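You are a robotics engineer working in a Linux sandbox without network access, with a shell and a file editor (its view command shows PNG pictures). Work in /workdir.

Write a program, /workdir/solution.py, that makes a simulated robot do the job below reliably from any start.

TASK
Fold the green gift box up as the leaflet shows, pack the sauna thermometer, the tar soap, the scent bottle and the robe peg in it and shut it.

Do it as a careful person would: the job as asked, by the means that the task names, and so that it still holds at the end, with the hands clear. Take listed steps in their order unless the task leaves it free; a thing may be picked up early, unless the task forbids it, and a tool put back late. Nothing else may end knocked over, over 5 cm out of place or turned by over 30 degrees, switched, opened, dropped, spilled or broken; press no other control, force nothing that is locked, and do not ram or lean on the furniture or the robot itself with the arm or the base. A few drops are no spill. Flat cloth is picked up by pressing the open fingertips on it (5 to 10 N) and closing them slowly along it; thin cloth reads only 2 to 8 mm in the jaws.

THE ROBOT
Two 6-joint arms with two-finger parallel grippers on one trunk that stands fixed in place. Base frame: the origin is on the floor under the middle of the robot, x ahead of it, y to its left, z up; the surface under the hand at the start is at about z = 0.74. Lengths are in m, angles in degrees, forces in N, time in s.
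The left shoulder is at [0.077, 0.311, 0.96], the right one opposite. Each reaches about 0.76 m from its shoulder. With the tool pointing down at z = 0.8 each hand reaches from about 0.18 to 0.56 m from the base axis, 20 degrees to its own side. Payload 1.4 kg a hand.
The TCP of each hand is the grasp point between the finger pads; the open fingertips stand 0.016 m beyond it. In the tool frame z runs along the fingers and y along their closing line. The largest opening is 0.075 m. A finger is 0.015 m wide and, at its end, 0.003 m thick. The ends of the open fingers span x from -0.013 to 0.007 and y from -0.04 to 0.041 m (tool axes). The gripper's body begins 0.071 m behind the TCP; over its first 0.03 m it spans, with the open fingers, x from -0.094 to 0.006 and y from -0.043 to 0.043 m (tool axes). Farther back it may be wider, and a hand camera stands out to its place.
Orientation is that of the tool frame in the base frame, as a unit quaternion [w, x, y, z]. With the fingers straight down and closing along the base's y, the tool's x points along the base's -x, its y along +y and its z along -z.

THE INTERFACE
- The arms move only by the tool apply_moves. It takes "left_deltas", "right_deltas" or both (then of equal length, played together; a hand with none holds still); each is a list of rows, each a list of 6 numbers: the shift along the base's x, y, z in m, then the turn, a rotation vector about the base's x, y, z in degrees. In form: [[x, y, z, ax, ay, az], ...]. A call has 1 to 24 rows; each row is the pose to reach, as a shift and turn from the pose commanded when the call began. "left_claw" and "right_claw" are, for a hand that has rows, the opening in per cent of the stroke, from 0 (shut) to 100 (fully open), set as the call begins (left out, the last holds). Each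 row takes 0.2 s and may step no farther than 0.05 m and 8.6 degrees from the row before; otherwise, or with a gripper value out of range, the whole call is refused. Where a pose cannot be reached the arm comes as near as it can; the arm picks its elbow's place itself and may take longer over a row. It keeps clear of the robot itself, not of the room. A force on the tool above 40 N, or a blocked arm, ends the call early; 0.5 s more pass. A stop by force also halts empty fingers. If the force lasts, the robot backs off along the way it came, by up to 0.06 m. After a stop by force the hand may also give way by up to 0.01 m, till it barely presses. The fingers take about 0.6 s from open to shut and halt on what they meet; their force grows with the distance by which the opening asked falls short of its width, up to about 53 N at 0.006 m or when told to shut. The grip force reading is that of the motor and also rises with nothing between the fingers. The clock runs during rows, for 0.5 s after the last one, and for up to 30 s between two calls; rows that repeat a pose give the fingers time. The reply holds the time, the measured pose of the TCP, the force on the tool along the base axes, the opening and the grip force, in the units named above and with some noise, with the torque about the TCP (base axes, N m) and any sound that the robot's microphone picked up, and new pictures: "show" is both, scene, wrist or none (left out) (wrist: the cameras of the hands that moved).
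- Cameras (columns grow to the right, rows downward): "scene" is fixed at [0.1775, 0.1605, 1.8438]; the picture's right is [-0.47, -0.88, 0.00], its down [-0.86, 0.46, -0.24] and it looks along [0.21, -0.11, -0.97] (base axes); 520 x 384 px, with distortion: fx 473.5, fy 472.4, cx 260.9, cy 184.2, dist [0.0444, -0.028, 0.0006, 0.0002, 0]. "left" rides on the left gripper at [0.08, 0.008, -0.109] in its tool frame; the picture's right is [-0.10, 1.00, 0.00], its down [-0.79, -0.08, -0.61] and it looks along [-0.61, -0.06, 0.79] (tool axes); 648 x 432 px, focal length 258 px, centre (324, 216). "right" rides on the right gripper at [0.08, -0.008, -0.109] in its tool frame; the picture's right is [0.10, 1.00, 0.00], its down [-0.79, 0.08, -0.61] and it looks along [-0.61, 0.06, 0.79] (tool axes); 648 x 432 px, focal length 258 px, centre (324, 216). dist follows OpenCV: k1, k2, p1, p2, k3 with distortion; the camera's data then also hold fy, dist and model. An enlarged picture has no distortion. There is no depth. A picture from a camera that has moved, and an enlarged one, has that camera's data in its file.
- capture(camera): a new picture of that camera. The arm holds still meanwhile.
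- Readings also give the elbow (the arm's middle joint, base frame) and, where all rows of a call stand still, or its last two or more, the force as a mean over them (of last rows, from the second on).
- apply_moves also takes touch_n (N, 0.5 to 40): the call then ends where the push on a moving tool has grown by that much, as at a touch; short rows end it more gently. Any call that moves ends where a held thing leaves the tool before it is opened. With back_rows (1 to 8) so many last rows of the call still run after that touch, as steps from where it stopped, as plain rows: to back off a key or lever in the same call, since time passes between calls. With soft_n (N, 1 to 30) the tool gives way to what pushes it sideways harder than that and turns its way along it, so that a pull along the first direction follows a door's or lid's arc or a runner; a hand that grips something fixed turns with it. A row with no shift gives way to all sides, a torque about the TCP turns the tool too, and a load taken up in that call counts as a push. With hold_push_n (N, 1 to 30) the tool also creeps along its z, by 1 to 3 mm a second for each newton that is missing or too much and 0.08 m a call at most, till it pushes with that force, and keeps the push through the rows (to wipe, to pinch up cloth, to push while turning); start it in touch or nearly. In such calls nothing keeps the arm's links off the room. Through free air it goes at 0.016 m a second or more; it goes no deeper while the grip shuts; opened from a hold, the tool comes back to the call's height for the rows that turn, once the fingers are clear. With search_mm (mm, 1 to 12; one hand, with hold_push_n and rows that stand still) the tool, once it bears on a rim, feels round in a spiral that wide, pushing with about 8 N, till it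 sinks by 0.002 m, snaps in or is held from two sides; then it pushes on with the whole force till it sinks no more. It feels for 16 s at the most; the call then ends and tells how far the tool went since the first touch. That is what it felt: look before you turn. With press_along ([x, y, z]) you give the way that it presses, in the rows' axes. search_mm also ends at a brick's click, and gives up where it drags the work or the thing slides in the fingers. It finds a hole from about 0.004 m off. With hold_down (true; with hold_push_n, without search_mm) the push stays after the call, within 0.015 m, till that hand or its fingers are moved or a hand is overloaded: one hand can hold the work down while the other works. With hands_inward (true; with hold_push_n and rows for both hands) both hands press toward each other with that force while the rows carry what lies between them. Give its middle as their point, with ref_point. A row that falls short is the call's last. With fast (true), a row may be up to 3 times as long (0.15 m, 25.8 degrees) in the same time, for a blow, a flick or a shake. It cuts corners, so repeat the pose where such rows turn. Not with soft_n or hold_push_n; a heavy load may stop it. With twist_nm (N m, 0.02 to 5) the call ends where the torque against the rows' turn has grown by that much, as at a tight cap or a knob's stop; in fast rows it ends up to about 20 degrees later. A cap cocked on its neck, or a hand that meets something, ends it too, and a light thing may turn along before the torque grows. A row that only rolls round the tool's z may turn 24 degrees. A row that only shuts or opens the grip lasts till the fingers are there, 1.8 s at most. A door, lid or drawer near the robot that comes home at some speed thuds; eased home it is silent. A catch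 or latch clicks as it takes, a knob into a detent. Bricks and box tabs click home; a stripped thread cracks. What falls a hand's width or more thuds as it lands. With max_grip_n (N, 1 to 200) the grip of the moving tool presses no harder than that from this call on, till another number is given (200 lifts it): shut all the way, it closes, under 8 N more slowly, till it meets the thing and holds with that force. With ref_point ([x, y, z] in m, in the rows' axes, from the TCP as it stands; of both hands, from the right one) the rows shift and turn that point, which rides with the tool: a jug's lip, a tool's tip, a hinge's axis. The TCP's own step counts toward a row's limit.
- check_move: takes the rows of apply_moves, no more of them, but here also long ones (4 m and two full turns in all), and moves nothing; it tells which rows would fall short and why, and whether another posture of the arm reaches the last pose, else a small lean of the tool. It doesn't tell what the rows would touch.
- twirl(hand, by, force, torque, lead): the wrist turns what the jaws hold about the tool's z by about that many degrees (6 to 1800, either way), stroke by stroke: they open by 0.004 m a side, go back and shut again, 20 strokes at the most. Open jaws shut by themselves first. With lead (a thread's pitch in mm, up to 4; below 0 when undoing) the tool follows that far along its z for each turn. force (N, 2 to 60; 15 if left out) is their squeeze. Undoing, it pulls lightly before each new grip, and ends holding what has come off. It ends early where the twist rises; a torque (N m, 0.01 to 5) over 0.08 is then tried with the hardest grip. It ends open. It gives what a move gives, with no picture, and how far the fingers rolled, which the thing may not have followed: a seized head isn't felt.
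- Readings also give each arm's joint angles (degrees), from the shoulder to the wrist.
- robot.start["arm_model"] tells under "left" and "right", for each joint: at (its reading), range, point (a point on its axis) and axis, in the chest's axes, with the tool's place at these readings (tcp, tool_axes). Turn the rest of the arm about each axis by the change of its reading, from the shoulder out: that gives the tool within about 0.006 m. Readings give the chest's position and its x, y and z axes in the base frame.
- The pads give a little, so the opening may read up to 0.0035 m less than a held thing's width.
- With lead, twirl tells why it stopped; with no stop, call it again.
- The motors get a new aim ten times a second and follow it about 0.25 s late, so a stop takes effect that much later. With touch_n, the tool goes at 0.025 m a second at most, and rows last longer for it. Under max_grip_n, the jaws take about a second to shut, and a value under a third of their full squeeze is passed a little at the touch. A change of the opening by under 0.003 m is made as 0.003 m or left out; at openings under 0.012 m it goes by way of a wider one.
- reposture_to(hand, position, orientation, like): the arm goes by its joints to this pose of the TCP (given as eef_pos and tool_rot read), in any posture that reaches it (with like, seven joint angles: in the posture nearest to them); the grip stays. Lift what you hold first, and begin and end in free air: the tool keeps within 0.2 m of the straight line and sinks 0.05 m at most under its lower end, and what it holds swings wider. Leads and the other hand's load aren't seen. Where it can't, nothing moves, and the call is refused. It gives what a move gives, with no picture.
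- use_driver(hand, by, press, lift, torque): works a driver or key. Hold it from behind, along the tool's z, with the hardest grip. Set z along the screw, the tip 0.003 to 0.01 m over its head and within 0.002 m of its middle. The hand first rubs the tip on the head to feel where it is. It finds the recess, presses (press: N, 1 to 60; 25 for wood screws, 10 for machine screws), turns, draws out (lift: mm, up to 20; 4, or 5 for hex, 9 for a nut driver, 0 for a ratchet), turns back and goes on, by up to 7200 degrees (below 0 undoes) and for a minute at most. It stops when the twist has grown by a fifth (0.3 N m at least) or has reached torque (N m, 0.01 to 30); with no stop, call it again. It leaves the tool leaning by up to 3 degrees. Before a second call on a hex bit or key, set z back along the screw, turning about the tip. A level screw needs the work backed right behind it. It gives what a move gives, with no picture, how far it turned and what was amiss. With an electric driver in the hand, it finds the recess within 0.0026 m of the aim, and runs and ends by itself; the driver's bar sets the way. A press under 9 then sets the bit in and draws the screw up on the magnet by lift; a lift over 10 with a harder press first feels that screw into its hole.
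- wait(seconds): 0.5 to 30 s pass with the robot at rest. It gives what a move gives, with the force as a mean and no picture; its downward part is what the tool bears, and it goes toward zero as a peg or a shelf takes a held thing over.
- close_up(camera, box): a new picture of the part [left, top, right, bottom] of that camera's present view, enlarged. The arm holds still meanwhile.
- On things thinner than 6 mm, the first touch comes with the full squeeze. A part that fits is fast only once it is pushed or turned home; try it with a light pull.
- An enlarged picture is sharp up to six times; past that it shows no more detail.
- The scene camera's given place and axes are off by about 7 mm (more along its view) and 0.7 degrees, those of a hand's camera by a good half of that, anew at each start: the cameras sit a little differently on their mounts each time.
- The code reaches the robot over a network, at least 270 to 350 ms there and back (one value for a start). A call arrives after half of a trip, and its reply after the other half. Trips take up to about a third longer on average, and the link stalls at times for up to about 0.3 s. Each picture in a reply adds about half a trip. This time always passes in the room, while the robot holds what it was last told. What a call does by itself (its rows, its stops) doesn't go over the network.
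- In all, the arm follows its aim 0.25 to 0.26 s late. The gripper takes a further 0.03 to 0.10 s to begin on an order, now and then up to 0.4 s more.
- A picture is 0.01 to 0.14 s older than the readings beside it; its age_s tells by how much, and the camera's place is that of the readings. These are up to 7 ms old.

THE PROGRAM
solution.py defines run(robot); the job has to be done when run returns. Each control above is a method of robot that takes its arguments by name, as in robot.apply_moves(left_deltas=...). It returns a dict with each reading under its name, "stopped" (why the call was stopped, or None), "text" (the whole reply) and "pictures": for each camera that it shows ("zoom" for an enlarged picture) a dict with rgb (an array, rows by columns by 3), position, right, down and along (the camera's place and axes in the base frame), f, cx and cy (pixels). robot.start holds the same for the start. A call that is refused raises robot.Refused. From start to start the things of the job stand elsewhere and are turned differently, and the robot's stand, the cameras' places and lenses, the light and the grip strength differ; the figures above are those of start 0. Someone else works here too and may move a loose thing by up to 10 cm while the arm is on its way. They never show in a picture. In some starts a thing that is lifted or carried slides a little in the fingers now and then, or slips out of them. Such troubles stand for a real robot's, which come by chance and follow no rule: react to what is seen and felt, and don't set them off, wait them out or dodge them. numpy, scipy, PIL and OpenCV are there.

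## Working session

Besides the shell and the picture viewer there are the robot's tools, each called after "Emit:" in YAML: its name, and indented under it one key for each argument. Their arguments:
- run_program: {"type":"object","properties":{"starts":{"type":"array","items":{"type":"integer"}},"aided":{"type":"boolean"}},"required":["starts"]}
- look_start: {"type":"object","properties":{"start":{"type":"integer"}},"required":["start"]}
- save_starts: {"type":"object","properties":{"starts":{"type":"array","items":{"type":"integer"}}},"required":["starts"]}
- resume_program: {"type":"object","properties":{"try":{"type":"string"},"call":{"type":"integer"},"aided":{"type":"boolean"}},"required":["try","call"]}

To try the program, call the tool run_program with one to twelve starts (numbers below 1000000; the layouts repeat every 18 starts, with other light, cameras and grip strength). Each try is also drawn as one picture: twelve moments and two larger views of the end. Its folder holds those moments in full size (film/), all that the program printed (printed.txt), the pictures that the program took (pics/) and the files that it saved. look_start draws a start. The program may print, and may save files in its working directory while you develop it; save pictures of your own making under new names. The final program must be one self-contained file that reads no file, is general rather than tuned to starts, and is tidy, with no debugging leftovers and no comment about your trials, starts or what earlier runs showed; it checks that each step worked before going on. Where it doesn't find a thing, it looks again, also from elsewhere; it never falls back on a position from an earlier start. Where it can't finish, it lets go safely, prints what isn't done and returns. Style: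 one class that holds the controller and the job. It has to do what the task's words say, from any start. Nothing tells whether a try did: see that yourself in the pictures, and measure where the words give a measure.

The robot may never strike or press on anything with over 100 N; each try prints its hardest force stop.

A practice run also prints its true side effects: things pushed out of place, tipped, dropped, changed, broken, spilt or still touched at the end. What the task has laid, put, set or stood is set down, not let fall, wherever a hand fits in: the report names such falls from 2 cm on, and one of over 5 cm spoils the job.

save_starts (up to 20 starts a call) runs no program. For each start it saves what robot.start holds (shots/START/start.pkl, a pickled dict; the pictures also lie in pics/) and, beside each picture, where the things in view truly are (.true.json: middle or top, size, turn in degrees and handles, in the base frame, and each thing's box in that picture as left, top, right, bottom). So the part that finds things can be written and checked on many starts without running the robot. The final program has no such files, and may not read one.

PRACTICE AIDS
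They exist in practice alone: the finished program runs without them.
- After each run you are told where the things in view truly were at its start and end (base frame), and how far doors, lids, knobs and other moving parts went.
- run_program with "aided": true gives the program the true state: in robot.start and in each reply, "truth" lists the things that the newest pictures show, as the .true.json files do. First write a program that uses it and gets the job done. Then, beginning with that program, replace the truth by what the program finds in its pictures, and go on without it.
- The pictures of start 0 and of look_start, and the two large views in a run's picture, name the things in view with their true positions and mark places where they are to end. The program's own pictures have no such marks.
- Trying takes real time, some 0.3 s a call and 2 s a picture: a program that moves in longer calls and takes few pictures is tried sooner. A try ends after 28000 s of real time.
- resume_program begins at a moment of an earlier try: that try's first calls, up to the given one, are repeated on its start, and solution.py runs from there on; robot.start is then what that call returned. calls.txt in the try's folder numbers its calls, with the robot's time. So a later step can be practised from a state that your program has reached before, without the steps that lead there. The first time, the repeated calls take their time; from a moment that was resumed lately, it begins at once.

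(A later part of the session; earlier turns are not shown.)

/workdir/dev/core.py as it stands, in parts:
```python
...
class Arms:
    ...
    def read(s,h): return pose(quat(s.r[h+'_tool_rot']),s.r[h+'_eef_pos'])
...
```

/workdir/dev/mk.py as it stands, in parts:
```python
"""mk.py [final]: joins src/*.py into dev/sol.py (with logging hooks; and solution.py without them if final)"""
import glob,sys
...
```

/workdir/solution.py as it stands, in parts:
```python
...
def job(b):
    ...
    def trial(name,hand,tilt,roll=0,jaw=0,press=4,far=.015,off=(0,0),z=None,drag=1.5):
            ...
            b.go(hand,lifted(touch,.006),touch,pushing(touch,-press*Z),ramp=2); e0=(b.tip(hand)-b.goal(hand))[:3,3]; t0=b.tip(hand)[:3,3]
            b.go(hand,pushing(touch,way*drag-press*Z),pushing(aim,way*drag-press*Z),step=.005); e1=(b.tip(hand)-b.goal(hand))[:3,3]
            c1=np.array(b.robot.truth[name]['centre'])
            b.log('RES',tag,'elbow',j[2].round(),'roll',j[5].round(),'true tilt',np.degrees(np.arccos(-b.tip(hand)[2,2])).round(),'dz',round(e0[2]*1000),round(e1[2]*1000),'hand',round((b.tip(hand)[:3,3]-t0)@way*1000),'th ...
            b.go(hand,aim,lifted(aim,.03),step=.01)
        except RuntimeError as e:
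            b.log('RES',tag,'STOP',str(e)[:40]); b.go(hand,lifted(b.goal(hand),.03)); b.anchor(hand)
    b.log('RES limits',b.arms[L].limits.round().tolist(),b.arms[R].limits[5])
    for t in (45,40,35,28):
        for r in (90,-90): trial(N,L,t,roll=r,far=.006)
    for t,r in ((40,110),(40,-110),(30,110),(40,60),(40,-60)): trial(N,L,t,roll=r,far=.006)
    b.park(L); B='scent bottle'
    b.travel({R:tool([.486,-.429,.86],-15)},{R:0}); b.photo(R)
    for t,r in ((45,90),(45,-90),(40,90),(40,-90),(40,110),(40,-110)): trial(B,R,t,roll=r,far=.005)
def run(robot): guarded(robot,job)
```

```bash
cd /workdir && cat src/10_head.py && cat src/20_arms.py
```

```text
"""Folds the green gift box as its leaflet shows, packs four things in it and shuts it.

Lengths are in m, angles in degrees, forces in N. The job is planned for a blank whose lid lies to the
robot's right; for one that lies the other way round, the robot's readings and moves are mirrored.
The box frame has its origin on the table under the middle of the floor, y toward the lid and x toward
the robot. A hand's pose is that of the point between its fingertips.
"""
from collections import namedtuple
from contextlib import suppress
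from functools import cache, partial
from itertools import chain, cycle, product, repeat, starmap
from types import SimpleNamespace

import cv2
import numpy as np
from scipy import ndimage
from scipy.optimize import least_squares

X, Y, Z = np.eye(3)
L, R = 'left', 'right'


def unit(v):
    return np.asarray(v, float) / np.linalg.norm(v)


def sincos(angle):
    return np.sin(np.radians(angle)), np.cos(np.radians(angle))


def rotation(rotvec):
    return cv2.Rodrigues(np.radians(np.asarray(rotvec, float)))[0]


def rotvec(matrix):
    return np.degrees(cv2.Rodrigues(np.ascontiguousarray(matrix[:3, :3]))[0].ravel())


def pose(turn=np.eye(3), place=(0, 0, 0)):
    frame = np.eye(4)
    frame[:3, :3], frame[:3, 3] = turn, place
    return frame


def shift(x, y, z):
    return pose(place=(x, y, z))


def about(point, axis, angle):
    turn = rotation(axis * angle)
    return pose(turn, point - turn @ point)


def inverse(frame):
    return pose(frame[:3, :3].T, -frame[:3, :3].T @ frame[:3, 3])


def apply(frame, points):
    return np.asarray(points, float) @ frame[:3, :3].T + frame[:3, 3]


def blend(start, end, part):
    turn = rotation(rotvec(end @ inverse(start)) * part) @ start[:3, :3]
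    return pose(turn, start[:3, 3] * (1 - part) + end[:3, 3] * part)


def apart(a, b):
    """The distance and the angle between two poses."""
    return np.linalg.norm(a[:3, 3] - b[:3, 3]), np.linalg.norm(rotvec(a @ inverse(b)))


def heading(vector):
    return np.degrees(np.arctan2(vector[1], vector[0]))


def on_table(x, y, yaw):
    return pose(rotation(Z * yaw), (x, y, TABLE))


def tool(place, yaw=0, tilt=0, toward=0):
    """Fingers down, turned by yaw, then tilted so that they point toward the given heading."""
    sin, cos = sincos(toward)
    return pose(rotation([sin * tilt, -cos * tilt, 0]) @ rotation(Z * yaw) @ np.diag([-1., 1, -1]), place)


def pushing(frame, force, point=None, torque=0):
    """An aim for a hand: a pose with the wrench that the hand is to exert there."""
    lever = np.zeros(3) if point is None else point - frame[:3, 3]
    return frame, np.r_[force, np.cross(lever, force) + torque]


def lifted(frame, height):
    return shift(0, 0, height) @ frame


def to_block(points, low, high):
    """How far points lie outside a block."""
    outside = np.maximum(low - points, points - high)
    return np.linalg.norm(np.maximum(outside, 0), axis=-1) + np.minimum(outside.max(-1), 0)


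def project(points):
    """Pixels of points that are given in a hand camera's frame."""
    return CENTRE + FOCAL * points[..., :2] / np.maximum(points[..., 2:], 1e-3)


def in_picture(pixels, border=2):
    return ((pixels > border) & (pixels < 2 * CENTRE - border)).all(-1)


def sample(image, pixels):
    spots = (pixels - .5).astype(np.float32).reshape(len(pixels), -1, 2)
    values = cv2.remap(image, spots, None, cv2.INTER_LINEAR, borderMode=cv2.BORDER_REPLICATE)
    return values.reshape(pixels.shape[:-1] + image.shape[2:])


def greenness(rgb):
    return (rgb[..., 1] - rgb[..., 0]) / (rgb[..., 1] + rgb[..., 0] + 12)


def warmth(rgb):
    return (rgb[..., 0] - rgb[..., 2]) / (rgb[..., 0] + rgb[..., 2] + 12)


def cells(points):
    """Row and column of the table's cells at these places."""
    return tuple(np.round((np.asarray(points)[..., :2] - GRID[0, 0, :2]) / CELL).astype(int).clip(0, [249, 399]).T)


def blank_panels():
    """The blank's panels: parent, a point on the crease, the crease's axis and the outline."""
    def mirrored(outline):
        return [(-x, y) for x, y in outline][::-1]

    def whole(half):
        return half + mirrored(half)

    panels = {
        'floor': (None, (0, 0), X, whole([(101.5, -81.5), (101.5, 81.5)])),
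        'front wall': ('floor', (0, -81.5), -X, whole([(103.6, -129.6), (103.6, -86), (101.5, -81.5)])),
        'wall top': ('front wall', (0, -129.6), -X, whole([(99.3, -136.3), (99.7, -129.6)])),
        'inner wall': ('wall top', (0, -136.3), -X,
                       whole([(39, -183), (41, -186), (72, -186), (74, -183), (96.5, -183), (99.3, -136.3)])),
        'back wall': ('floor', (0, 81.5), X, whole([(101.5, 81.5), (101.5, 129.7)])),
        'lid': ('back wall', (0, 129.7), X, whole([(97.7, 129.7), (97.7, 282.7)])),
        'flap': ('lid', (0, 282.7), X, whole([(92, 282.7), (80.5, 322.4)]))}
    for sign, end, order in ((1, 'near ', list), (-1, 'far ', mirrored)):
        panels[end + 'side'] = ('floor', (101.5 * sign, 0), -Y * sign,
                                order([(101.5, -79), (150, -79), (150, 79), (101.5, 79)]))
        panels[end + 'front ear'] = (end + 'side', (0, -78.2), -X, order(
            [(105.2, -138.6), (138.4, -138.6), (148.2, -119.5), (148.2, -79), (105.2, -79)]))
        panels[end + 'back ear'] = (end + 'side', (0, 78.2), X, order(
            [(105, 79), (148.2, 79), (148.2, 114.5), (138, 133.7), (105, 133.7)]))
        panels[end + 'wing'] = ('lid', (97.2 * sign, 0), -Y * sign, order(
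            [(97.7, 136.3), (105, 137.5), (113, 142.5), (121, 151), (129, 163.5), (137.2, 179.5),
             (137.2, 261), (97.7, 276)]))
    return {name: SimpleNamespace(parent=parent, pivot=np.r_[np.divide(pivot, 1000), CARD / 2], axis=axis,
                                  outline=np.divide(outline, 1000))
            for name, (parent, pivot, axis, outline) in panels.items()}


def panel_frames(angles):
    """Where each panel lies in the box frame with its creases folded by the given angles."""
    frames = {None: np.eye(4)}
    for name, panel in PANELS.items():
        frames[name] = frames[panel.parent] @ about(panel.pivot, panel.axis, angles.get(name, 0))
    return frames


def panel_rims():
    """Points along every panel's outline: the panel's number, the place and the direction."""
    rims = []
    for number, panel in enumerate(PANELS.values()):
        for start, end in zip(panel.outline, np.roll(panel.outline, -1, 0)):
            count = max(1, int(np.linalg.norm(end - start) / .003))
            rims += [(number, np.r_[start + (end - start) * (index + .5) / count, 0], np.r_[unit(end - start), 0])
                     for index in range(count)]
    return map(np.array, zip(*rims))


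def panel_polygons():
    """Each panel's face, and the quadrangles of its cut edges."""
    polygons = []
    for name, panel in PANELS.items():
        face = np.pad(panel.outline, ((0, 0), (0, 1)))
        edges = np.stack([face, np.roll(face, -1, 0)], 1)
        for other in PANELS.values():
            if other is panel or other.parent == name:
                edges = edges[np.abs(np.cross(edges - other.pivot, other.axis)[..., 2]).max(1) > .001]
        polygons.append((face, np.concatenate([edges, edges[:, ::-1] + Z * CARD], 1)))
    return polygons


def tones(rgb):
    """Lightness and two hues, weighted for matching."""
    return np.stack([np.log(rgb.mean(-1) + 20), 4 * greenness(rgb), 2 * warmth(rgb)], -1).astype(np.float32)


def stencil(shape, middle, size):
    """A mask over SPOTS of a round (2) or square (12) shape, or of lettering; lengths are in mm."""
    if not isinstance(shape, str):
        return np.float32((((SPOTS - middle) * 2 / size) ** shape).sum(-1) < 1)
    text = cv2.putText(np.zeros((60, 400), np.uint8), shape, (10, 45), cv2.FONT_HERSHEY_SIMPLEX, 1, 1, 4)
    left, top, *extent = cv2.boundingRect(text)
    return sample(cv2.blur(np.float32(text), (3, 3)), ((SPOTS - middle) / size * [1, -1] + .5) * extent + [left, top])


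def thing(width, grip, parts, dial=None):
    """A thing: the width and the spot (x, z) where it is gripped, its parts, and the middle of its dial.

    Each part has a shape, a middle and a size, its lowest and its highest level in mm, and a colour.
    """
    extent = np.max([[*np.abs(middle) + np.divide(size, 2), high] for _, middle, size, _, high, _ in parts], 0) / 1000
    return SimpleNamespace(width=width, grip=np.array([grip[0], 0, grip[1]]), extent=extent, top=extent[2],
                           radius=np.linalg.norm(extent[:2]), round=extent[0] == extent[1], dial=dial,
                           parts=[(stencil(*part[:3]), *part[3:]) for part in parts])


def wheel(along, hub, diameter, thickness, colour):
    """The parts of a disc that stands on its rim and leans a little; hub is the level of its middle."""
    return [(12, (0, along + .2 * rise), (np.sqrt(diameter ** 2 - 4 * rise ** 2), thickness),
             hub + rise - diameter / 14, round(hub + rise + diameter / 14), colour)
            for rise in np.arange(-3, 4) * diameter / 7]


def looks(model, eye, spacing):
    """How a thing on wood looks from an eye in its frame: an image, and points on it and round it.

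    The image lies in the plane of the thing's top. Each point has its spot in the image and its place.
    """
    shadow = cv2.GaussianBlur(np.max([part[0] for part in model.parts], 0), (0, 0), 6)
    image, levels = np.zeros((*shadow.shape, 3), np.float32), np.zeros_like(shadow)
    for level in range(round(model.top * 1000) + 1):
        scale = (eye[2] - model.top) / (eye[2] - level / 1000)
        warp = np.c_[np.eye(2) * scale, (1 - scale) * (eye[:2] * 1000 - SPOTS[0, 0])]
        if level == 0:
            image += (1 - .5 * cv2.warpAffine(shadow, warp, shadow.shape))[..., None] * WOOD
        for mask, low, high, colour in model.parts:
            if low <= level <= high:
                mask = cv2.warpAffine(mask, warp, mask.shape)
                image += mask[..., None] * (np.float32(colour) * (1 if level == high else .72) - image)
                levels[mask > .5] = level + .1
    gaps, nearest = ndimage.distance_transform_edt(levels == 0, return_indices=True)
    spots = np.arange(40000 // spacing ** 2)[:, None] * [.754878, .56984] % 1 * 199
    cell = tuple(spots[:, ::-1].round().astype(int).T)
    level = levels[tuple(nearest)][cell][:, None] / 1000
    places = eye[:2] + ((spots + SPOTS[0, 0]) / 1000 - eye[:2]) * (eye[2] - level) / (eye[2] - model.top)
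    keep = gaps[cell] < 3 + spacing
    own = gaps[cell][keep] == 0
    return SimpleNamespace(image=tones(image), spots=spots[keep] + .5, points=np.c_[places, level][keep],
                           own=own, weights=np.float32(np.where(own | (model.radius < .035), 1, .2)))


def hand_spheres():
    """Spheres (x, y, z, radius) that cover an open gripper and its camera."""
    fingers = [(x, side * (.0375 + radius), -depth, radius) for side in (1, -1)
               for depth, radius in ((.004, .002), (.02, .004), (.04, .008), (.06, .012))
               for x in np.linspace(.006 - radius, radius - .007 - 1.2 * depth, 2 + int(depth / .02))]
    body = [(x, y, -.095, .018) for x in np.linspace(-.085, -.012, 4) for y in np.linspace(-.042, .042, 4)]
    wrist = [(-.044, 0, z, .034) for z in (-.13, -.155, -.18)]
    camera = [(*CAMERA + Y * y, .022) for y in (-.012, .012)] + [(x, 0, -.15, .012) for x in (0, .025, .05)]
    return np.array(fingers + body + wrist + camera)


TABLE = 0.74
CARD = 0.003
WOOD = (160, 143, 118)
PANELS = blank_panels()
RIM_PANEL, RIM, RIM_WAY = panel_rims()
POLYGONS = panel_polygons()

SPOTS = np.stack(np.meshgrid(np.arange(200), np.arange(200)), -1) - 99.5
THINGS = {
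    'sauna thermometer': thing(.052, (.006, .003), [(12, (0, 0), (98, 52), 0, 14, (165, 137, 115)),
                                                    (2, (-35, 0), (7, 7), 14, 14, (70, 55, 45)),
                                                    (2, (15, 0), (47, 47), 14, 23, (185, 160, 75)),
                                                    (2, (15, 0), (42, 42), 23, 23, (215, 215, 212)),
                                                    (2, (15, 0), (4, 4), 23, 23, (70, 70, 70))], (.015, 0)),
    'tar soap': thing(.045, (0, .007), [(12, (0, 0), (70, 45), 0, 24, (210, 200, 160)),
                                        (12, (0, 0), (66, 46), 0, 7, (75, 60, 52)),
                                        (12, (0, 0), (52, 46), 12, 19, (120, 110, 88)),
                                        (12, (0, -14.5), (70, 14), 24, 24, (60, 47, 42)),
                                        ('TAR', (-18, 7.5), (22, 15), 24, 24, (45, 40, 32)),
                                        ('SOAP', (13, 7.5), (32, 15), 24, 24, (45, 40, 32)),
                                        ('80g', (0, -15), (21, 10), 24, 24, (200, 200, 195))]),
    'scent bottle': thing(.032, (-.007, .006), [(12, (34, 0), (21, 19), 3, 19, (55, 54, 54)),
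                                                (12, (-11, 0), (65, 32), 0, 24, (85, 45, 30)),
                                                (12, (-11.5, 0), (47, 26), 24, 24, (210, 212, 208)),
                                                ('BIRCH', (-12, 3.5), (26, 10), 24, 24, (85, 115, 85))]),
    'robe peg': thing(.028, (0, .016), [(2, (0, 0), (42, 42), 0, 7, (78, 60, 50)),
                                        (2, (0, 0), (16, 16), 7, 19, (78, 60, 50)),
                                        (2, (0, 0), (29, 29), 19, 29, (100, 76, 62))])}

# Other ways in which a thing may lie once it has fallen.
TIPPED = {
    'scent bottle': [thing(.028, (-.007, .007), [(12, (34, 0), (21, 19), 5, 22, (55, 54, 54)),
                                                 (12, (-11, 0), (65, 28), 0, 28, (108, 60, 45))])],
    'robe peg': [thing(.042, (0, .016), [(2, (0, 0), (29, 29), 0, 11, (78, 60, 50)),
                                         (2, (0, 0), (16, 16), 11, 25, (78, 60, 50)),
                                         (2, (0, 0), (42, 42), 25, 31, (100, 76, 62))]),
                 thing(.031, (0, .01), [*wheel(-3, 19, 16, 15, (70, 54, 46)), *wheel(-13, 21, 42, 6, (100, 76, 62)),
                                        *wheel(9, 16, 30, 12, (100, 76, 62))])]}

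STROKE = 0.075
TIP = shift(0, 0, .016)
APEX = np.array([.0063, .0018, .0152])
CAMERA = np.array([.085, 0, -.13])
SPHERES = hand_spheres()
MIRROR = np.diag([1., -1, 1, 1])
MOUNT = {L: pose(rotation([-28.43, -31.37, 91.74]), (.08, .008, -.1092))}
MOUNT[R] = MIRROR @ MOUNT[L] @ np.diag([-1., 1, 1, 1])
FOCAL, CENTRE = 257.6, np.array([324., 216.])
SIDE, OTHER = {L: 1, R: -1}, {L: R, R: L}
PLATFORM = np.array([[-.2, -.44, .8], [.16, .44, .85]])
SHOULDER = {hand: np.array([.06, .3 * side, TABLE]) for hand, side in SIDE.items()}

# The joints: which readings they are, their give in degrees per N m (motor, and gears beyond the
# reading), their friction band and play, and their droop, in degrees.
JOINTS = [0, 1, 3, 4, 5, 6]
MOTOR_GIVE = np.degrees(1 / np.array([80, 80, 80, 10, 10, 10]))
GEAR_GIVE = np.array([.02, .02, .02, .7, .7, .7])
< truncated lines 322-453 >
...    """The joint angles that bring the hand to a pose, or None; at a joint's limit it may be off by give."""
        arm = self.arms[hand]
        goal = inverse(arm.base) @ goal
        low, high = (arm.limits + arm.offset[:, None] + [spare, -spare]).T
        joints, step = arm.home if joints is None else joints, np.zeros(6)
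        for _ in range(40):
            joints = np.clip(joints + step, low, high)
            tcp, points, axes = self.chain(hand, joints)
            tip = tcp @ TIP
            error = np.r_[goal[:3, 3] - tip[:3, 3], .04 * np.radians(rotvec(goal @ inverse(tip)))]
            slopes = np.c_[np.cross(axes, tip[:3, 3] - points), .04 * axes]
            while True:
                step = np.degrees(np.linalg.solve(slopes @ slopes.T + 5e-5 * np.eye(6), slopes @ error))
                blocked = (step > 0) & (joints >= high) | (step < 0) & (joints <= low)
                if not blocked.any():
                    break
                slopes[blocked] = 0
            if np.abs(step).max() < .005:
                break
            step *= min(1, 20 / np.abs(step).max())
        return joints if np.less(apart(tip, goal), give).all() else None

    def loads(self, hand, joints, wrench):
        """The joints' torques under a wrench at the fingertips, and how far the hand's weight bends them."""
        tcp, points, axes = self.chain(hand, joints)
        torques = np.cross(axes, (tcp @ TIP)[:3, 3] - points) @ wrench[:3] + axes @ wrench[3:]
        lever = points[4] + apply(tcp, [-.044, 0, -.1]) - 2 * points[3]
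        return torques, np.eye(6)[3] * GEAR_GIVE[3] * (axes[3] @ np.cross(lever, -6.87 * Z))

    def ahead(self, hand, joints, wrench, lean=0):
        """The joint angles to ask for, so that the soft arm comes to the given ones and exerts the wrench."""
        torques, sag = self.loads(hand, joints, wrench)
        return joints - self.arms[hand].offset + torques * (MOTOR_GIVE + GEAR_GIVE) + (BAND + PLAY) * lean - sag - DROOP

    def command(self, hand, *aim):
        return self.chain(hand, self.ahead(hand, *aim))[0]

    def posture(self, hand):
        """The joint angles as read, less their give, and the pose's small rest beyond the model."""
        arm = self.arms[hand]
        torques, sag = self.loads(hand, arm.read_joints, arm.wrench)
        joints = arm.read_joints + sag - PLAY * arm.lean - GEAR_GIVE * torques
        return joints, inverse(self.chain(hand, arm.read_joints)[0]) @ arm.read

    def placed(self, hand, posture):
        """Where the TCP truly is in a posture."""
        arm = self.arms[hand]
        return arm.base @ self.chain(hand, posture[0] + arm.offset)[0] @ posture[1]

    def tip(self, hand):
        return self.placed(hand, self.posture(hand)) @ TIP

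    def goal(self, hand):
        return self.forward(hand, self.arms[hand].joints)

    def body(self, hand, joints):
        """Spheres that cover the hand and the forearm."""
        tcp, points, _ = self.chain(hand, joints)
        links = np.r_[np.linspace(points[4], points[3], 3), np.linspace(points[3], points[2], 6)[1:]]
        return np.r_[np.c_[apply(tcp @ TIP, SPHERES[:, :3]), SPHERES[:, 3]], np.c_[links, np.full(8, .036)]]

    def off_platform(self, hand, joints):
        """How far a hand is from the robot's platform and from its own shoulder and upper arm."""
        centres, radii = np.split(self.body(hand, joints), [3], 1)
        shoulder = np.linalg.norm(centres - SHOULDER[hand] - Z * .19, axis=1) - .062
        upper_arm = np.linspace(*self.chain(hand, joints)[1][1:3], 10)[:7]
        gaps = np.linalg.norm(centres[:, None] - upper_arm, axis=2).min(1) - .04
        gaps[len(SPHERES):] = np.inf
        return (np.min([to_block(centres, *PLATFORM), shoulder, gaps], 0) - radii[:, 0]).min()

    def off_leaflet(self, spheres):
        if self.leaflet is None:
            return 1
        return (to_block(apply(inverse(self.leaflet), spheres[:, :3]), *LEAFLET) - spheres[:, 3]).min()

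    def clearance(self, hand, joints):
        return min(self.off_platform(hand, joints), self.off_leaflet(self.body(hand, joints)))

    def leeway(self, hand, goal):
        """How much room a hand has at a pose, or -1 if it can't get there."""
        joints = self.solve(hand, goal, spare=5, give=(.002, .1))
        return -1 if joints is None or joints[2] > 152 else self.clearance(hand, joints)

    def reaches(self, hand, goal, room=.012):
        return self.leeway(hand, goal) > room

    # ------------------------------------------------------------------ moving

    def take_reply(self, reply):
        """Notes the readings and the clicks of a reply."""
        self.reply = reply
        self.clicks += reply.get('text', '').count('click')
        for arm in self.arms.values():
            real, *vector = unit(reply[arm.name + '_tool_rot'])
            turn = rotation(unit(vector) * 2 * heading([real, np.linalg.norm(vector)]))
            arm.read = self.flip @ pose(turn, reply[arm.name + '_eef_pos']) @ self.flip
            arm.read_joints = np.array(reply[arm.name + '_joint angles'])[JOINTS]
            arm.width = reply[arm.name + '_grip_width']

    def restart(self):
        """Takes the measured poses for the commanded ones, as the robot does after a stop."""
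        for hand, arm in self.arms.items():
            arm.asked, arm.wrench, arm.lean = arm.read, np.zeros(6), np.zeros(6)
            arm.joints = self.posture(hand)[0] + arm.offset

    def anchor(self, hand):
        """Makes the commanded pose known again by asking for it outright."""
        arm = self.arms[hand]
        asked = self.command(hand, arm.joints, np.zeros(6), arm.lean)
        real = self.flip @ asked @ self.flip
        turn = rotvec(real)
        sin, cos = sincos(np.linalg.norm(turn) / 2)
        try:
            self.take_reply(self.robot.reposture_to(
                hand=arm.name, position=real[:3, 3].tolist(), orientation=[cos, *(sin * unit(turn)).tolist()],
                like=self.reply[arm.name + '_joint angles']))
            arm.asked = arm.read if self.reply['stopped'] else asked
        except self.robot.Refused:
            pass

    def deltas(self, hand, frames):
        arm = self.arms[hand]
        first = self.flip @ arm.asked @ self.flip
        rows = [self.flip @ frame @ self.flip for frame in frames]
        return [np.r_[row[:3, 3] - first[:3, 3], rotvec(row @ inverse(first))].tolist() for row in rows]

    def move(self, ways, jaws=None, grip=None, step=.015, turn=6, ramp=6, hold=0, by_joints=False):
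        """Moves hands together through their lists of aims, each a pose or a pose with a wrench.

        jaws gives the openings and grip the squeeze. A row is at most step long, turns by turn and
        changes the force by ramp; hold rows stand still at the end.
        """
        paths = {hand: [(self.arms[hand].joints, self.arms[hand].wrench)] for hand in ways}
        for index in range(max(map(len, ways.values()))):
            legs, count = {}, 1
            for hand, way in ways.items():
                aim = way[min(index, len(way) - 1)]
                end, wrench = aim if isinstance(aim, tuple) else (aim, np.zeros(6))
                joints, before = paths[hand][-1]
                start = self.forward(hand, joints)
                distance, angle = apart(start, end)
                count = max(count, distance / step, angle / turn, np.linalg.norm(wrench - before) / ramp)
                legs[hand] = joints, start, end, before, wrench
            count = int(np.ceil(count - .01))
            for hand, (first, start, end, before, wrench) in legs.items():
                last = self.solve(hand, end) if by_joints else first
                for part in np.arange(1, count + 1) / count:
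                    if not by_joints:
                        last = self.solve(hand, blend(start, end, part), last, give=(.004, 15))
                    if last is None:
                        raise RuntimeError(f'a pose is out of the {self.arms[hand].name} hand\'s reach')
                    joints = first + (last - first) * part if by_joints else last
                    paths[hand].append((joints, before + (wrench - before) * part))
        options = {self.arms[hand].name + '_claw': float(np.clip(100 * width / STROKE, 0, 100))
                   for hand, width in (jaws or {}).items()}
        if grip:
            options['max_grip_n'] = grip
        self.send({hand: path[1:] + path[-1:] * hold for hand, path in paths.items()}, options)

    def send(self, paths, options):
        """Plays paths of joint angles and wrenches on the robot; a stop raises a RuntimeError."""
        rows = {hand: [self.arms[hand].asked] for hand in paths}
        for points in zip(*paths.values()):
            ahead = {}
            for hand, (joints, wrench) in zip(paths, points):
                arm = self.arms[hand]
                arm.lean = np.clip(arm.lean + (joints - arm.joints) / .25, -1, 1)
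                arm.joints, arm.wrench = joints, wrench
                ahead[hand] = self.command(hand, joints, wrench, arm.lean)
            count = 1 + int(np.max([np.divide(apart(rows[hand][-1], ahead[hand]), (.048, 8.3)) for hand in rows]))
            for hand, row in rows.items():
                row += [blend(row[-1], ahead[hand], part / count) for part in range(1, count + 1)]
        total = len(rows[hand]) - 1
        for part in np.array_split(np.arange(total) + 1, -(-total // 24)):
            for hand, row in rows.items():
                arm = self.arms[hand]
                options[arm.name + '_deltas'] = self.deltas(hand, [row[index] for index in part])
                arm.asked = row[part[-1]]
            self.take_reply(self.robot.apply_moves(**options))
            if self.reply['stopped'] or 'out of reach' in self.reply['text']:
                self.restart()
                raise RuntimeError(self.reply['stopped'] or 'a hand fell short of its pose')

    def go(self, hand, *aims, jaw=None, **options):
        self.move({hand: aims}, None if jaw is None else {hand: jaw}, **options)

    def raised(self, hand, frame, height):
        """The pose lifted to this height over the table, or as far toward it as the arm reaches."""
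        for part in (1, .7, .4):
            higher = lifted(frame, max(0, TABLE + height - frame[2, 3]) * part)
            if self.solve(hand, higher) is not None:
                return higher
        return frame

    def route(self, hand, goal, height, aside, count):
        """Poses that lead a hand to its goal at a height, clear of the leaflet and the platform."""
        way = [self.raised(hand, end, height) for end in (self.goal(hand), goal)]
        first, last = (self.solve(hand, end) for end in way)
        if first is None or last is None:
            raise RuntimeError(f'a pose is out of the {self.arms[hand].name} hand\'s reach')
        room = min(.03, self.clearance(hand, first), self.clearance(hand, last)) - .004
        for joints in np.linspace(first, last, count)[1:-1]:
            stop = self.raised(hand, shift(0, aside * SIDE[hand], 0) @ self.forward(hand, joints), height)
            inward = unit((SHOULDER[hand] - stop[:3, 3]) * [1, 1, 0])
            detours = [shift(*inward * far + Z * up) @ stop for up in (0, .04, .08)
                       for far in (0, .02, -.02, .04, -.04, .06, .08, .1, .13, .16)]
            free = next((detour for detour in detours if self.reaches(hand, detour, room)), None)
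            way.insert(-1, max(detours, key=partial(self.leeway, hand)) if free is None else free)
        return way + [goal]

    def between(self, *poses):
        """The gap between the left and the right arm at these poses."""
        joints = list(map(self.solve, SIDE, poses))
        if any(part is None for part in joints):
            return 0
        left, right = map(self.body, SIDE, joints)
        return (np.linalg.norm(left[:, None, :3] - right[:, :3], axis=2) - left[:, 3:] - right[:, 3]).min()

    def headroom(self):
        """How high a hand must be to pass over the front panels."""
        end = apply(panel_frames(self.angles)['inner wall'], [0, -.186, 0])
        return end[2] + .035 * (self.angles['front wall'] > 35)

    def travel(self, goals, jaws=None, height=.09, **options):
        """Takes hands to their poses over everything that lies on the table, and round each other."""
        height = max(height, self.headroom())
        count = max(6, *(int(apart(self.goal(hand), goal)[0] / .05) for hand, goal in goals.items()))
        for aside in (0, .025, .05):
            routes = {hand: self.route(hand, goal, height, aside, count) for hand, goal in goals.items()}
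            if len(routes) < 2 or min(map(self.between, routes[L][1:-2], routes[R][1:-2])) > .025:
                break
        self.move(routes, jaws, **{'grip': 200, 'step': .04, 'turn': 7.5, 'by_joints': True, **options})
        for hand, goal in goals.items():
            if apart(self.tip(hand), goal)[0] > .012:
                self.anchor(hand)

    @staticmethod
    def rest(hand):
        return tool([.3, .42 * SIDE[hand], .93])

    def park(self, *hands):
        self.travel({hand: self.rest(hand) for hand in hands})

    def let_go(self):
        """Opens both hands a little, draws them back and makes their poses known again."""
        for opening in (.02, 0, 0):
            free = []
            for hand, arm in self.arms.items():
                with suppress(RuntimeError):
                    self.go(hand, self.goal(hand), jaw=arm.width + opening, grip=200, hold=1)
                with suppress(RuntimeError):
                    back = self.goal(hand) @ shift(0, 0, -.03)
                    self.go(hand, back, self.raised(hand, back, .11), step=.02)
                    free.append(hand)
            if len(free) == 2:
                with suppress(RuntimeError):
                    for hand in free:
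                        self.anchor(hand)
                    return self.park(L, R)

    def wait(self, seconds):
        self.take_reply(self.robot.wait(seconds=seconds))

    def photo(self, hand, level=0):
        """A picture from a hand's camera of what lies at a level over the table, white-balanced on the grey gripper."""
        arm = self.arms[hand]
        rgb = self.straightened(hand, self.robot.capture(camera=arm.name)['pictures'][arm.name])
        return SimpleNamespace(hand=hand, rgb=rgb, posture=self.posture(hand), width=arm.width, level=level)

    def straightened(self, hand, picture):
        """A picture with its colour cast taken out; what is overexposed stays white."""
        gains = self.arms[hand].white[1] / self.arms[hand].white
        rgb = np.minimum(picture['rgb'] * gains, 255 * gains.min())
        return np.ascontiguousarray(rgb[:, ::-1] if self.mirrored else rgb, np.float32)

    def camera(self, photo):
        return lifted(self.placed(photo.hand, photo.posture), -photo.level) @ self.arms[photo.hand].mount
```

```bash
cd /workdir && cat dev/har.py && cat tools/sm tools/st && cat src/70_job.py
```

```text
"""development harness: logging, truth, checkpoints"""
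import sys, pickle, time, os, traceback
sys.path.insert(0,'/workdir/dev')
from sol import *
np.set_printoptions(precision=4,suppress=True,linewidth=200,formatter={'int':str})
TN={'front wall':'front wall','wall top':'wall top','inner wall':'inner wall','back wall':'back wall','lid':'lid','lid flap':'flap'}
for a,b in (('right','near'),('left','far')):
    for k in ('side','front ear','back ear'): TN[f'{a} {k}']=f'{b} {k}'
    TN[f'{a} lid wing']=f'{b} wing'
def short(k): return 'front' if k=='front wall' else ''.join(w[0] for w in k.split()) if ' ' in k else k
class Wrap:
    def __init__(s,robot): s._r=robot; s.n=0; s.start=robot.start; s.Refused=robot.Refused; s.truth={}; s.fresh=set(); s.f=open('log.txt','w'); s.t=robot.start.get('t',0); s.note(robot.start)
    def note(s,r):
        T=r.get('truth') or []
        if T: s.fresh=set()
        for t in T: k=t['name'].replace('green gift box ',''); s.truth[k]=t; s.fresh.add(k)
        s.t=r.get('t',s.t)
    def log(s,*a): print(f'[{s.n} {s.t:.0f}s]',*a,file=s.f,flush=True)
    def __getattr__(s,k):
        f=getattr(s._r,k)
        def g(**a):
            s.n+=1; r=f(**a); s.note(r)
            if k in('apply_moves','wait','reposture_to'):
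                ex=[l for l in r['text'].split('\n') if not l.startswith(('t:','left_','right_','chest','left joints','right joints','stops so far'))]
                if ex: s.log('TEXT',ex,'rows',len(a.get('left_deltas',a.get('right_deltas',[]))),where())
            return r
        return g
def where(): return '>'.join(f'{f.name}:{f.lineno}' for f in traceback.extract_stack() if f.filename.endswith('sol.py') and f.name not in('send','move','go','run','attempt','insist'))
class Dev(BoxPacker):
    def __init__(s,robot,src=None):
        w=Wrap(robot); s.shots=[]; s.W=np.eye(4)
        if src:
            d=pickle.load(open(f'/workdir/runs/{src}.pkl','rb')); w.n=d.pop('_n'); t=d.pop('_truth'); t.update(w.truth); w.truth=t
            s.__dict__.update(d); s.robot=w; fix(s)
        else: super().__init__(w)
    def log(s,*a): s.robot.log(*a)
    def mark(s,tag):
        d={k:v for k,v in s.__dict__.items() if k not in('robot','shots')}; d['models']={k:SimpleNamespace(width=v.width,top=v.top,parts=[0]*len(v.parts)) for k,v in s.models.items()}; d['_n']=s.robot.n; d['_truth']=s.robot.truth
        d['reply']={k:v for k,v in s.reply.items() if k!='pictures'}
        pickle.dump(d,open(tag+'.pkl','wb')); s.log('MARK',tag)
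    def tangles(s):
        o={}
        for k,v in TN.items():
            if s.mirrored: v=v.replace('near','@').replace('far','near').replace('@','far')
            if k in s.robot.truth: o[v]=s.robot.truth[k]['now']
        return o
    def tbox(s,raw=False):
        T=s.robot.truth; b=T['green gift box']; ang={v:T[k]['now'] for k,v in TN.items() if k in T}; F=panel_frames(ang)
        P=[[0,0]];Q=[b['centre'][:2]]; B=on_table(*b['centre'][:2],b['yaw'])
        for k,v in TN.items():
            if k in s.robot.fresh and 'ear' not in k and 'wing' not in k:
                P.append(apply(F[v],PANELS[v].pivot)[:2]); Q.append(T[k]['pivot'][:2])
        if len(P)>2:
            P=np.array(P);Q=np.array(Q); p=P-P.mean(0);q=Q-Q.mean(0); a=heading([(p*q).sum(),(p[:,0]*q[:,1]-p[:,1]*q[:,0]).sum()])
            B=on_table(*(Q.mean(0)-rotation(Z*a)[:2,:2]@P.mean(0)),a)
        if s.mirrored: B=MIRROR@B@np.diag([-1.,1,1,1])
        return B if raw else s.W@B
    def tthing(s,k):
        t=s.robot.truth[k]; T=pose(rotation(Z*t['yaw']),t['centre'])
        return s.W@s.flip@T@s.flip
    def align(s): s.W=s.box@inverse(s.tbox(True)); s.log('align',s.W[:2,3]*1000,round(heading(s.W[:,0]),2))
    def photo(s,hand,level=0):
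        p=super().photo(hand,level); aided=bool(s.robot.truth)
        s.shots.append(dict(level=level,hand=hand,rgb=cv2.imencode('.jpg',np.clip(p.rgb+.5,0,255).astype(np.uint8),[cv2.IMWRITE_JPEG_QUALITY,97,cv2.IMWRITE_JPEG_SAMPLING_FACTOR,cv2.IMWRITE_JPEG_SAMPLING_FACTOR_444])[1],posture=p.posture,where=where(),n=s.robot.n,cam=s.camera(p),box=s.box,angles=dict(s.angles),loose=list(s.loose),
            goal=s.goal(hand),tip=s.tip(hand),dq=p.posture[0]+s.arms[hand].offset-s.arms[hand].joints,lean=s.arms[hand].lean,width=s.arms[hand].width,
            **(dict(tbox=s.tbox(True),tangles=s.tangles(),truth=dict(s.robot.truth),fresh=set(s.robot.fresh)) if aided else {})))
        return p
    USE_TRUTH=False
    def state(s,a=None):
        a=a or s.tangles(); B=s.tbox()
        return f"box {B[0,3]:.3f},{B[1,3]:.3f},{heading(B[:,0])%360:.0f} "+' '.join(f'{short(k)}={v:.0f}' for k,v in a.items() if abs(v)>.5)
    def trace(s,tag):
        if s.robot.truth: s.log(tag,s.state(),'e',*[((s.tip(h)-s.goal(h))[:3,3]@s.box[:3,:3]*1000).round().astype(int) for h in (L,R)])
    watch=None
    def send(s,paths,options):
        try: super().send(paths,options)
        finally:
            if 'travel' not in where():
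                w=where().split('>'); w=(['dev:0']+[x for x in w if x and not x.startswith(('go_front','step','<lambda','achieve','hold_down','lift_off'))])[-1]; extra=''
                if s.robot.truth and s.box is not None:
                    a=s.tangles(); old=getattr(s,'was',{}); s.was=a
                    extra=' '.join(f'{short(k)}={v:.0f}' for k,v in a.items() if abs(v-old.get(k,0))>1.5 or k in (s.watch or ()))+' b'+str((inverse(s.box)@s.tbox())[:2,3].__mul__(1000).round().astype(int))
                s.log('~',w[:4]+w.split(':')[1][-2:],extra,*[f"{h[0]}{((s.tip(h)-s.goal(h))[:3,3]@s.box[:3,:3]*1000).round().astype(int)}w{s.arms[h].width*1000:.0f}F{np.linalg.norm(s.reply[s.arms[h].name+'_contact_force']):.0f}" for h in paths if s.box is not None])
    def note(s,t): s.log('TROUBLE',t,'|','>'.join(f'{f.name}:{f.lineno}' for f in traceback.extract_tb(t.__traceback__)))
    def calibrate(s,photos,most):
        r=super().calibrate(photos,most); e=np.sort(s.last_errors); s.log('cal',len(e),r,e[[len(e)//2,-2,-1]].round(1))
        if s.robot.truth: s.align()
        return r
    clicks=0; loose=[]
    def measure(s,photos,names):
        before=s.box; super().measure(photos,names); aided=bool(s.robot.truth)
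        if not aided:
            if names!=(): s.log('seen',f"{s.box[0,3]:.3f},{s.box[1,3]:.3f},{heading(s.box[:,0])%360:.0f}",' '.join(f'{short(k)}={v:.0f}' for k,v in s.angles.items() if k in names))
            return
        d=inverse(s.tbox())@s.box; a=s.tangles(); e=f'{d[0,3]*1000:.0f},{d[1,3]*1000:.0f},{heading(d[:,0]):.1f}'
        if names==():
            if np.linalg.norm(d[:2,3])>.004: s.log('check err',e)
            if s.USE_TRUTH: s.box=s.tbox()
            return
        last=getattr(s,'shown',{}); s.shown=a; B=s.tbox()
        s.log(f'seen {B[0,3]:.3f},{B[1,3]:.3f},{heading(B[:,0])%360:.0f} e{e}',' '.join(f'{short(k)}={v:.0f}'+(f'({s.angles[k]-v:+.0f})' if abs(s.angles[k]-v)>2.5 else '') for k,v in a.items() if k in names and (abs(v-last.get(k,0))>2 or abs(s.angles[k]-v)>3.5)))
        if s.USE_TRUTH: s.box=s.tbox(); s.angles.update(a)
    def find_thing(s,name,photos,*around):
        F=super().find_thing(name,photos,*around); e=''
        if F is not None and name in s.robot.truth: d=inverse(s.tthing(name))@F; e=f"err {d[0,3]*1000:.0f},{d[1,3]*1000:.0f},{heading(d[:,0]):.0f} at {F[0,3]:.2f},{F[1,3]:.2f} tilt {s.robot.truth[name]['tilt']}"
        s.log('thing',name[-6:],len(photos),f'{s.last_score:.2f}',e,*[f'LIE{i+1}' for i,m in enumerate(TIPPED.get(name,[])) if m is s.models[name]]); return F
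    def slip(s,name,hand,grip):
        v=super().slip(name,hand,grip); s.log('slip',round(s.last_score,2),(v@s.box[:3,:3]*1000).round(1)); return v
    def play(s,last=99,first=None):
        first=getattr(s,'step',0) if first is None else first
        for i,step in enumerate(s.steps().values()):
            if first<=i<=last: s.step=i; s.insist(step); s.step=i+1; s.mark(f's{i}')
    def save(s):
        s.mark('end')
        pickle.dump(s.shots,open('shots.pkl','wb'))
def fix(b):
    b.__dict__.setdefault('fumbled',set()); b.models={k:next((m for m in TIPPED.get(k,[]) if m.width==v.width and m.top==v.top and len(m.parts)==len(v.parts)),THINGS[k]) for k,v in getattr(b,'models',THINGS).items()}
    for p in getattr(b,'overview',[]): p.__dict__.setdefault('level',0)
    for a in b.arms.values(): a.limits[2,0]=LEAST_ELBOW
class Shot(SimpleNamespace):
    def __getattr__(s,k):
        if k!='rgb': raise AttributeError(k)
        s.rgb=cv2.imdecode(s.jpg,1).astype(np.float32); return s.rgb
def load(run,tag='end'):
    d=pickle.load(open(f'/workdir/runs/{run}/{tag}.pkl','rb')); b=Dev.__new__(Dev); b.__dict__.update(d); fix(b)
    S=pickle.load(open(f'/workdir/runs/{run}/shots.pkl','rb'))
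    for x in S: x['jpg']=x.pop('rgb')
    return b,[Shot(**{'level':0,**x}) for x in S]
def source(robot):
    import glob,re
    t=robot.start['t']
    if t<1: return None
    for f in sorted(glob.glob('/workdir/runs/*/log.txt'))[::-1]:
        for m in list(re.finditer(r'^\[\d+ (\d+)s\] MARK (\w+)',open(f).read(),re.M))[::-1]:
            if abs(int(m[1])-t)<3:
                p=f[14:-7]+m[2]; r=pickle.load(open(f'/workdir/runs/{p}.pkl','rb'))['reply']
                if all(np.abs(np.subtract(r[k],robot.start[k])).max()<.002 for k in('left_eef_pos','right_eef_pos')): return p
    raise Exception('no checkpoint')
def guarded(robot,job,src=None,cls=Dev):
    src=src or source(robot)
    b=cls(robot,src)
    try: job(b)
    except Exception: b.log(traceback.format_exc()); print(traceback.format_exc().split('\n')[-2])
    finally: b.save()
#!/bin/bash
# sm [run prefix] : one-glance summary
r=${1:-$(ls /workdir/runs | tail -1 | cut -c1-3)}
for d in /workdir/runs/${r}*; do echo "== $(basename $d) $(grep MARK $d/log.txt | sed 's/\[\([0-9]*\) .*MARK \(.*\)/\2@\1/' | tr '\n' ' ')"; grep "TROUBLE\|Unfinished\|Error\|thud\|crack" $d/log.txt | grep -v "^  " | sed 's/achieve:[0-9]*>//g; s/attempt:[0-9]*>//g; s/<lambda>:[0-9]*>//g; s/>go:[0-9]*//; s/>move:[0-9]*>send:[0-9]*//; s/; the commanded pose is now the measured one//' | cut -c1-${W:-170} | head -${N:-8}; done
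#!/usr/bin/env python3
"""st RUN.. : calls per step, outliers starred"""
import re,glob,sys,numpy as np
def steps(f):
    m=[(int(a),b) for a,b in re.findall(r'^\[(\d+) \d+s\] MARK s(\d+)',open(f).read(),re.M)]
    o=np.full(19,-1); last=0
    for n,s in m: o[int(s)]=n-last; last=n
    return o
ref=np.array([steps(f) for p in ('124','127','129','130','134') for f in glob.glob(f'/workdir/runs/{p}_*/log.txt')])
med=np.array([np.median(c[c>=0]) for c in ref.T])
print('median    ',' '.join(f'{m:4.0f}' for m in med))
for p in sys.argv[1:]:
    for f in sorted(glob.glob(f'/workdir/runs/{p}_*/log.txt')):
        o=steps(f); print(f.split('/')[3].replace('start','')[:10].ljust(10),' '.join(f'{v:3d}'+('*' if v>m*1.5+18 else ' ') for v,m in zip(o,med)))

    # ------------------------------------------------------------------ the job

    def attempt(self, act):
        """Does something, and lets go if it goes wrong; tells whether it went well."""
        try:
            act()
            return True
        except RuntimeError as trouble:
            self.note(trouble)
            self.let_go()
            return False

    def insist(self, act):
        """Does something, and begins anew if it goes wrong."""
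        if not any(self.attempt(act) for _ in range(3)):
            raise Unfinished('the arms are hindered')

    def achieve(self, failure, act, done, tries=5, look=True):
        """Acts and looks again till something is done; with no failure named, the job goes on without it."""
        for _ in range(tries):
            if done():
                return
            self.attempt(act)
            if look:
                self.insist(self.observe)
        if failure and not done():
            raise Unfinished(failure)

    def note(self, trouble):
        print('Trying again:', trouble)

    def locate_blank(self):
        """Finds the blank and the leaflet roughly; gives the photos that show them."""
        for further in (False, True, False):
            survey = self.survey(further)
            self.box = self.find_blank(survey)
            if self.box is not None:
                self.leaflet = self.find_leaflet(survey)
                return survey
        raise Unfinished('the flat box is nowhere to be seen')

    def look_around(self):
        """Finds the blank, calibrates the arms on it, and maps the table."""
        survey = self.locate_blank()
        if self.box[1, 1] > 0:
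            self.leaflet = None
            self.set_up_arms(mirrored=True)
            self.let_go()
            survey = self.locate_blank()
        chance = np.random.default_rng(0)
        for last in (False, False, True):
            self.park(L, R)
            photos = [photo for hand in SIDE for photo in self.blank_photos(hand, 10, chance)]
            agreeing = [self.calibrate(photos, most) for most in (60, 30, 8)]
            if agreeing[-1] >= 17 or last:
                break
            survey = self.locate_blank()
        self.first_box, self.leaflet = self.box, self.find_leaflet(survey)
        self.map_table(survey + photos)
        self.search(list(THINGS), survey)
        self.stations = {station: self.plan_station(station) for station in STATIONS}

    def steps(self):
        """The job's steps in their order, each under the words that tell what it does."""
        return {'find the box and the things': self.look_around,
                'make room on the table': self.clear_table,
                'look at the blank again': self.observe,
                **{f'fold up the {name}': partial(self.fold_edge, name) for name in ('far side', 'near side')},
                **{f'fold in the {end} ears': partial(self.fold_ears, end) for end in ('far', 'near')},
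                'roll and lock the front wall': self.fold_front,
                **{f'fold up the {name}': partial(self.fold_edge, name) for name in ('far wing', 'near wing', 'flap')},
                'bring the box into reach of both hands': partial(self.place_box, 'lid'),
                **{f'pack the {name}': partial(self.pack, name) for name in THINGS},
                'shut the lid': self.close_lid,
                'press the front wall level': self.press_front,
                'take the hands away': partial(self.park, L, R)}

    def run(self):
        """Does the steps in turn; where one can't be done, lets go and tells what is left."""
        steps = self.steps()
        try:
            for words in list(steps):
                self.insist(steps[words])
                del steps[words]
        except Exception as trouble:
            with suppress(self.robot.Refused):
                self.let_go()
            print(f'The job is not finished: {trouble}. Still to do: {"; ".join(steps)}.')
```

```bash
cd /workdir && python3 - <<'E'
s=open('solution.py').read()
i=s.index("    for t in (45,40,35,28):"); j=s.index("def run(robot)")
s=s[:i]+"""    for t,r in ((40,110),(40,-110),(40,90),(40,-90),(33,110),(33,-110),(40,0),(30,90)): trial(N,L,t,roll=r,far=.02)
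"""+s[j:]
open('solution.py','w').write(s)
E
tail -5 solution.py
```

```text
        except RuntimeError as e:
            b.log('RES',tag,'STOP',str(e)[:40]); b.go(hand,lifted(b.goal(hand),.03)); b.anchor(hand)
    b.log('RES limits',b.arms[L].limits.round().tolist(),b.arms[R].limits[5])
    for t,r in ((40,110),(40,-110),(40,90),(40,-90),(33,110),(33,-110),(40,0),(30,90)): trial(N,L,t,roll=r,far=.02)
def run(robot): guarded(robot,job)
```

Emit:
resume_program:
  try: "135_start356"
  call: 412
  aided: true

```text
start 356: the program ran to its end; ended at 1082 s after 46 calls; force stops 0; side effects: none; picture: runs/140_start356/film.png
truly, at the start (base frame, m): green gift box middle [0.365, -0.029, 0.741], turned -174.0 degrees; sauna thermometer middle [0.694, 0.162, 0.752], turned 120.0 degrees; green gift box inside top [0.365, -0.031, 0.743], turned -174.0 degrees; tar soap middle [0.257, 0.306, 0.752], turned -16.0 degrees; scent bottle middle [0.486, -0.429, 0.752], turned 154.0 degrees; robe peg middle [0.285, -0.439, 0.755], turned 101.0 degrees; green gift box front wall middle [0.354, 0.076, 0.742], turned to 0.0 degrees (shut 90.0, open 0.0); green gift box wall top middle [0.351, 0.103, 0.742], turned to 0.0 degrees (shut 90.0, open 0.0); green gift box inner wall middle [0.348, 0.13, 0.742], turned to 0.0 degrees (shut 90.0, open 0.0); green gift box right front ear middle [0.229, 0.064, 0.742], turned to 0.0 degrees (shut 90.0, open 0.0); green gift box right back ear middle [0.251, -0.147, 0.741], turned to 0.0 degrees (shut 90.0, open 0.0); green gift box right side middle [0.24, -0.042, 0.741], turned to 0.0 degrees (shut 90.0, open 0.0); green gift box left front ear middle [0.478, 0.091, 0.742], turned to -0.0 degrees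 (shut 90.0, open 0.0); green gift box back wall middle [0.376, -0.134, 0.741], turned to 0.0 degrees (shut 90.0, open 0.0); green gift box right lid wing middle [0.272, -0.25, 0.741], turned to 0.0 degrees (shut 90.0, open 0.0); green gift box lid middle [0.386, -0.234, 0.742], turned to -0.0 degrees (shut 90.0, open 0.0)
truly, at the end (base frame, m): green gift box middle [0.35, -0.002, 0.741], turned 179.0 degrees; sauna thermometer middle [0.589, 0.221, 0.752], turned 109.0 degrees; green gift box inside top [0.35, -0.004, 0.743], turned 179.0 degrees; tar soap middle [0.328, 0.415, 0.752], turned 24.0 degrees; scent bottle middle [0.486, -0.429, 0.752], turned 154.0 degrees; robe peg middle [0.285, -0.439, 0.755], turned 101.0 degrees; green gift box lid flap middle [0.346, -0.295, 0.758], turned to 57.3 degrees (shut 90.0, open 0.0); green gift box left side middle [0.45, -0.003, 0.766], turned to 91.5 degrees (shut 90.0, open 0.0); green gift box wall top middle [0.351, 0.076, 0.79], turned to 85.6 degrees (shut 90.0, open 0.0); green gift box front wall middle [0.351, 0.08, 0.766], turned to 89.4 degrees (shut 90.0, open 0.0); green gift box inner wall middle [0.351, 0.073, 0.766], turned to 93.5 degrees (shut 90.0, open 0.0); green gift box right lid wing middle [0.252, -0.21, 0.76], turned to 95.5 degrees (shut 90.0, open 0.0); green gift box lid middle [0.347, -0.208, 0.742], turned to -0.0 degrees (shut 90.0, open 0.0); green gift box left lid wing middle [0.442, -0.213, 0.76], turned to 96.3 degrees (shut 90.0, open 0.0); green gift box left back ear middle [0.423, -0.082, 0.765], turned to 89.2 degrees (shut 90.0, open 0.0); leaflet middle [0.642, -0.139, 0.873], turned -98.0 degrees
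truly, parts that move: green gift box front wall turns from 90 (shut) to 0 (open) degrees: 0 at the start, 0 to 89.4 on the way, 89.4 at the end; green gift box wall top turns from 90 (shut) to 0 (open) degrees: 0 at the start, 0 to 85.6 on the way, 85.6 at the end; green gift box inner wall turns from 90 (shut) to 0 (open) degrees: 0 at the start, 0 to 93.5 on the way, 93.5 at the end; green gift box right front ear turns from 90 (shut) to 0 (open) degrees: 0 at the start, 0 to 0 on the way, 0 at the end; green gift box right back ear turns from 90 (shut) to 0 (open) degrees: 0 at the start, 0 to 91.7 on the way, 91.7 at the end; green gift box right side turns from 90 (shut) to 0 (open) degrees: 0 at the start, 0 to 91.5 on the way, 91.5 at the end; green gift box left front ear turns from 90 (shut) to 0 (open) degrees: -0 at the start, -0 to -0 on the way, -0 at the end; green gift box back wall turns from 90 (shut) to 0 (open) degrees: 0 at the start, 0 to 0 on the way, 0 at the end
```

```bash
cd /workdir && grep RES runs/140_start356/log.txt | cut -c1-220
```

```text
[421 980s] RES limits [[-148.0, 173.0], [-88.0, 118.0], [30.0, 175.0], [-88.0, 88.0], [2.0, 178.0], [-118.0, 118.0]] [-118.  118.]
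[424 990s] RES ometer tilt 40 roll 110 jaw 0 off (0, 0) press 4 far 0.02 elbow 52.0 roll -107.0 true tilt 39.0 dz -3 -2 hand 20 thing 16
[429 1004s] RES ometer tilt 40 roll -110 jaw 0 off (0, 0) press 4 far 0.02 elbow 62.0 roll 107.0 true tilt 39.0 dz -4 -3 hand 22 thing 19
[434 1018s] RES ometer tilt 40 roll 90 jaw 0 off (0, 0) press 4 far 0.02 elbow 66.0 roll -86.0 true tilt 39.0 dz -3 -2 hand 21 thing 19
[439 1031s] RES ometer tilt 40 roll -90 jaw 0 off (0, 0) press 4 far 0.02 elbow 75.0 roll 86.0 true tilt 39.0 dz -4 -4 hand 20 thing 18
[444 1045s] RES ometer tilt 33 roll 110 jaw 0 off (0, 0) press 4 far 0.02 elbow 77.0 roll -106.0 true tilt 32.0 dz -2 -2 hand 21 thing 17
[449 1059s] RES ometer tilt 33 roll -110 jaw 0 off (0, 0) press 4 far 0.02 elbow 84.0 roll 106.0 true tilt 32.0 dz -4 -4 hand 21 thing 20
[453 1070s] RES ometer tilt 40 roll 0 jaw 0 off (0, 0) press 4 far 0.02 elbow 83.0 roll 0.0 true tilt 39.0 dz -3 -3 hand 22 thing 20
[457 1080s] RES ometer tilt 30 roll 90 jaw 0 off (0, 0) press 4 far 0.02 elbow 90.0 roll -85.0 true tilt 29.0 dz -3 -2 hand 22 thing 20
```

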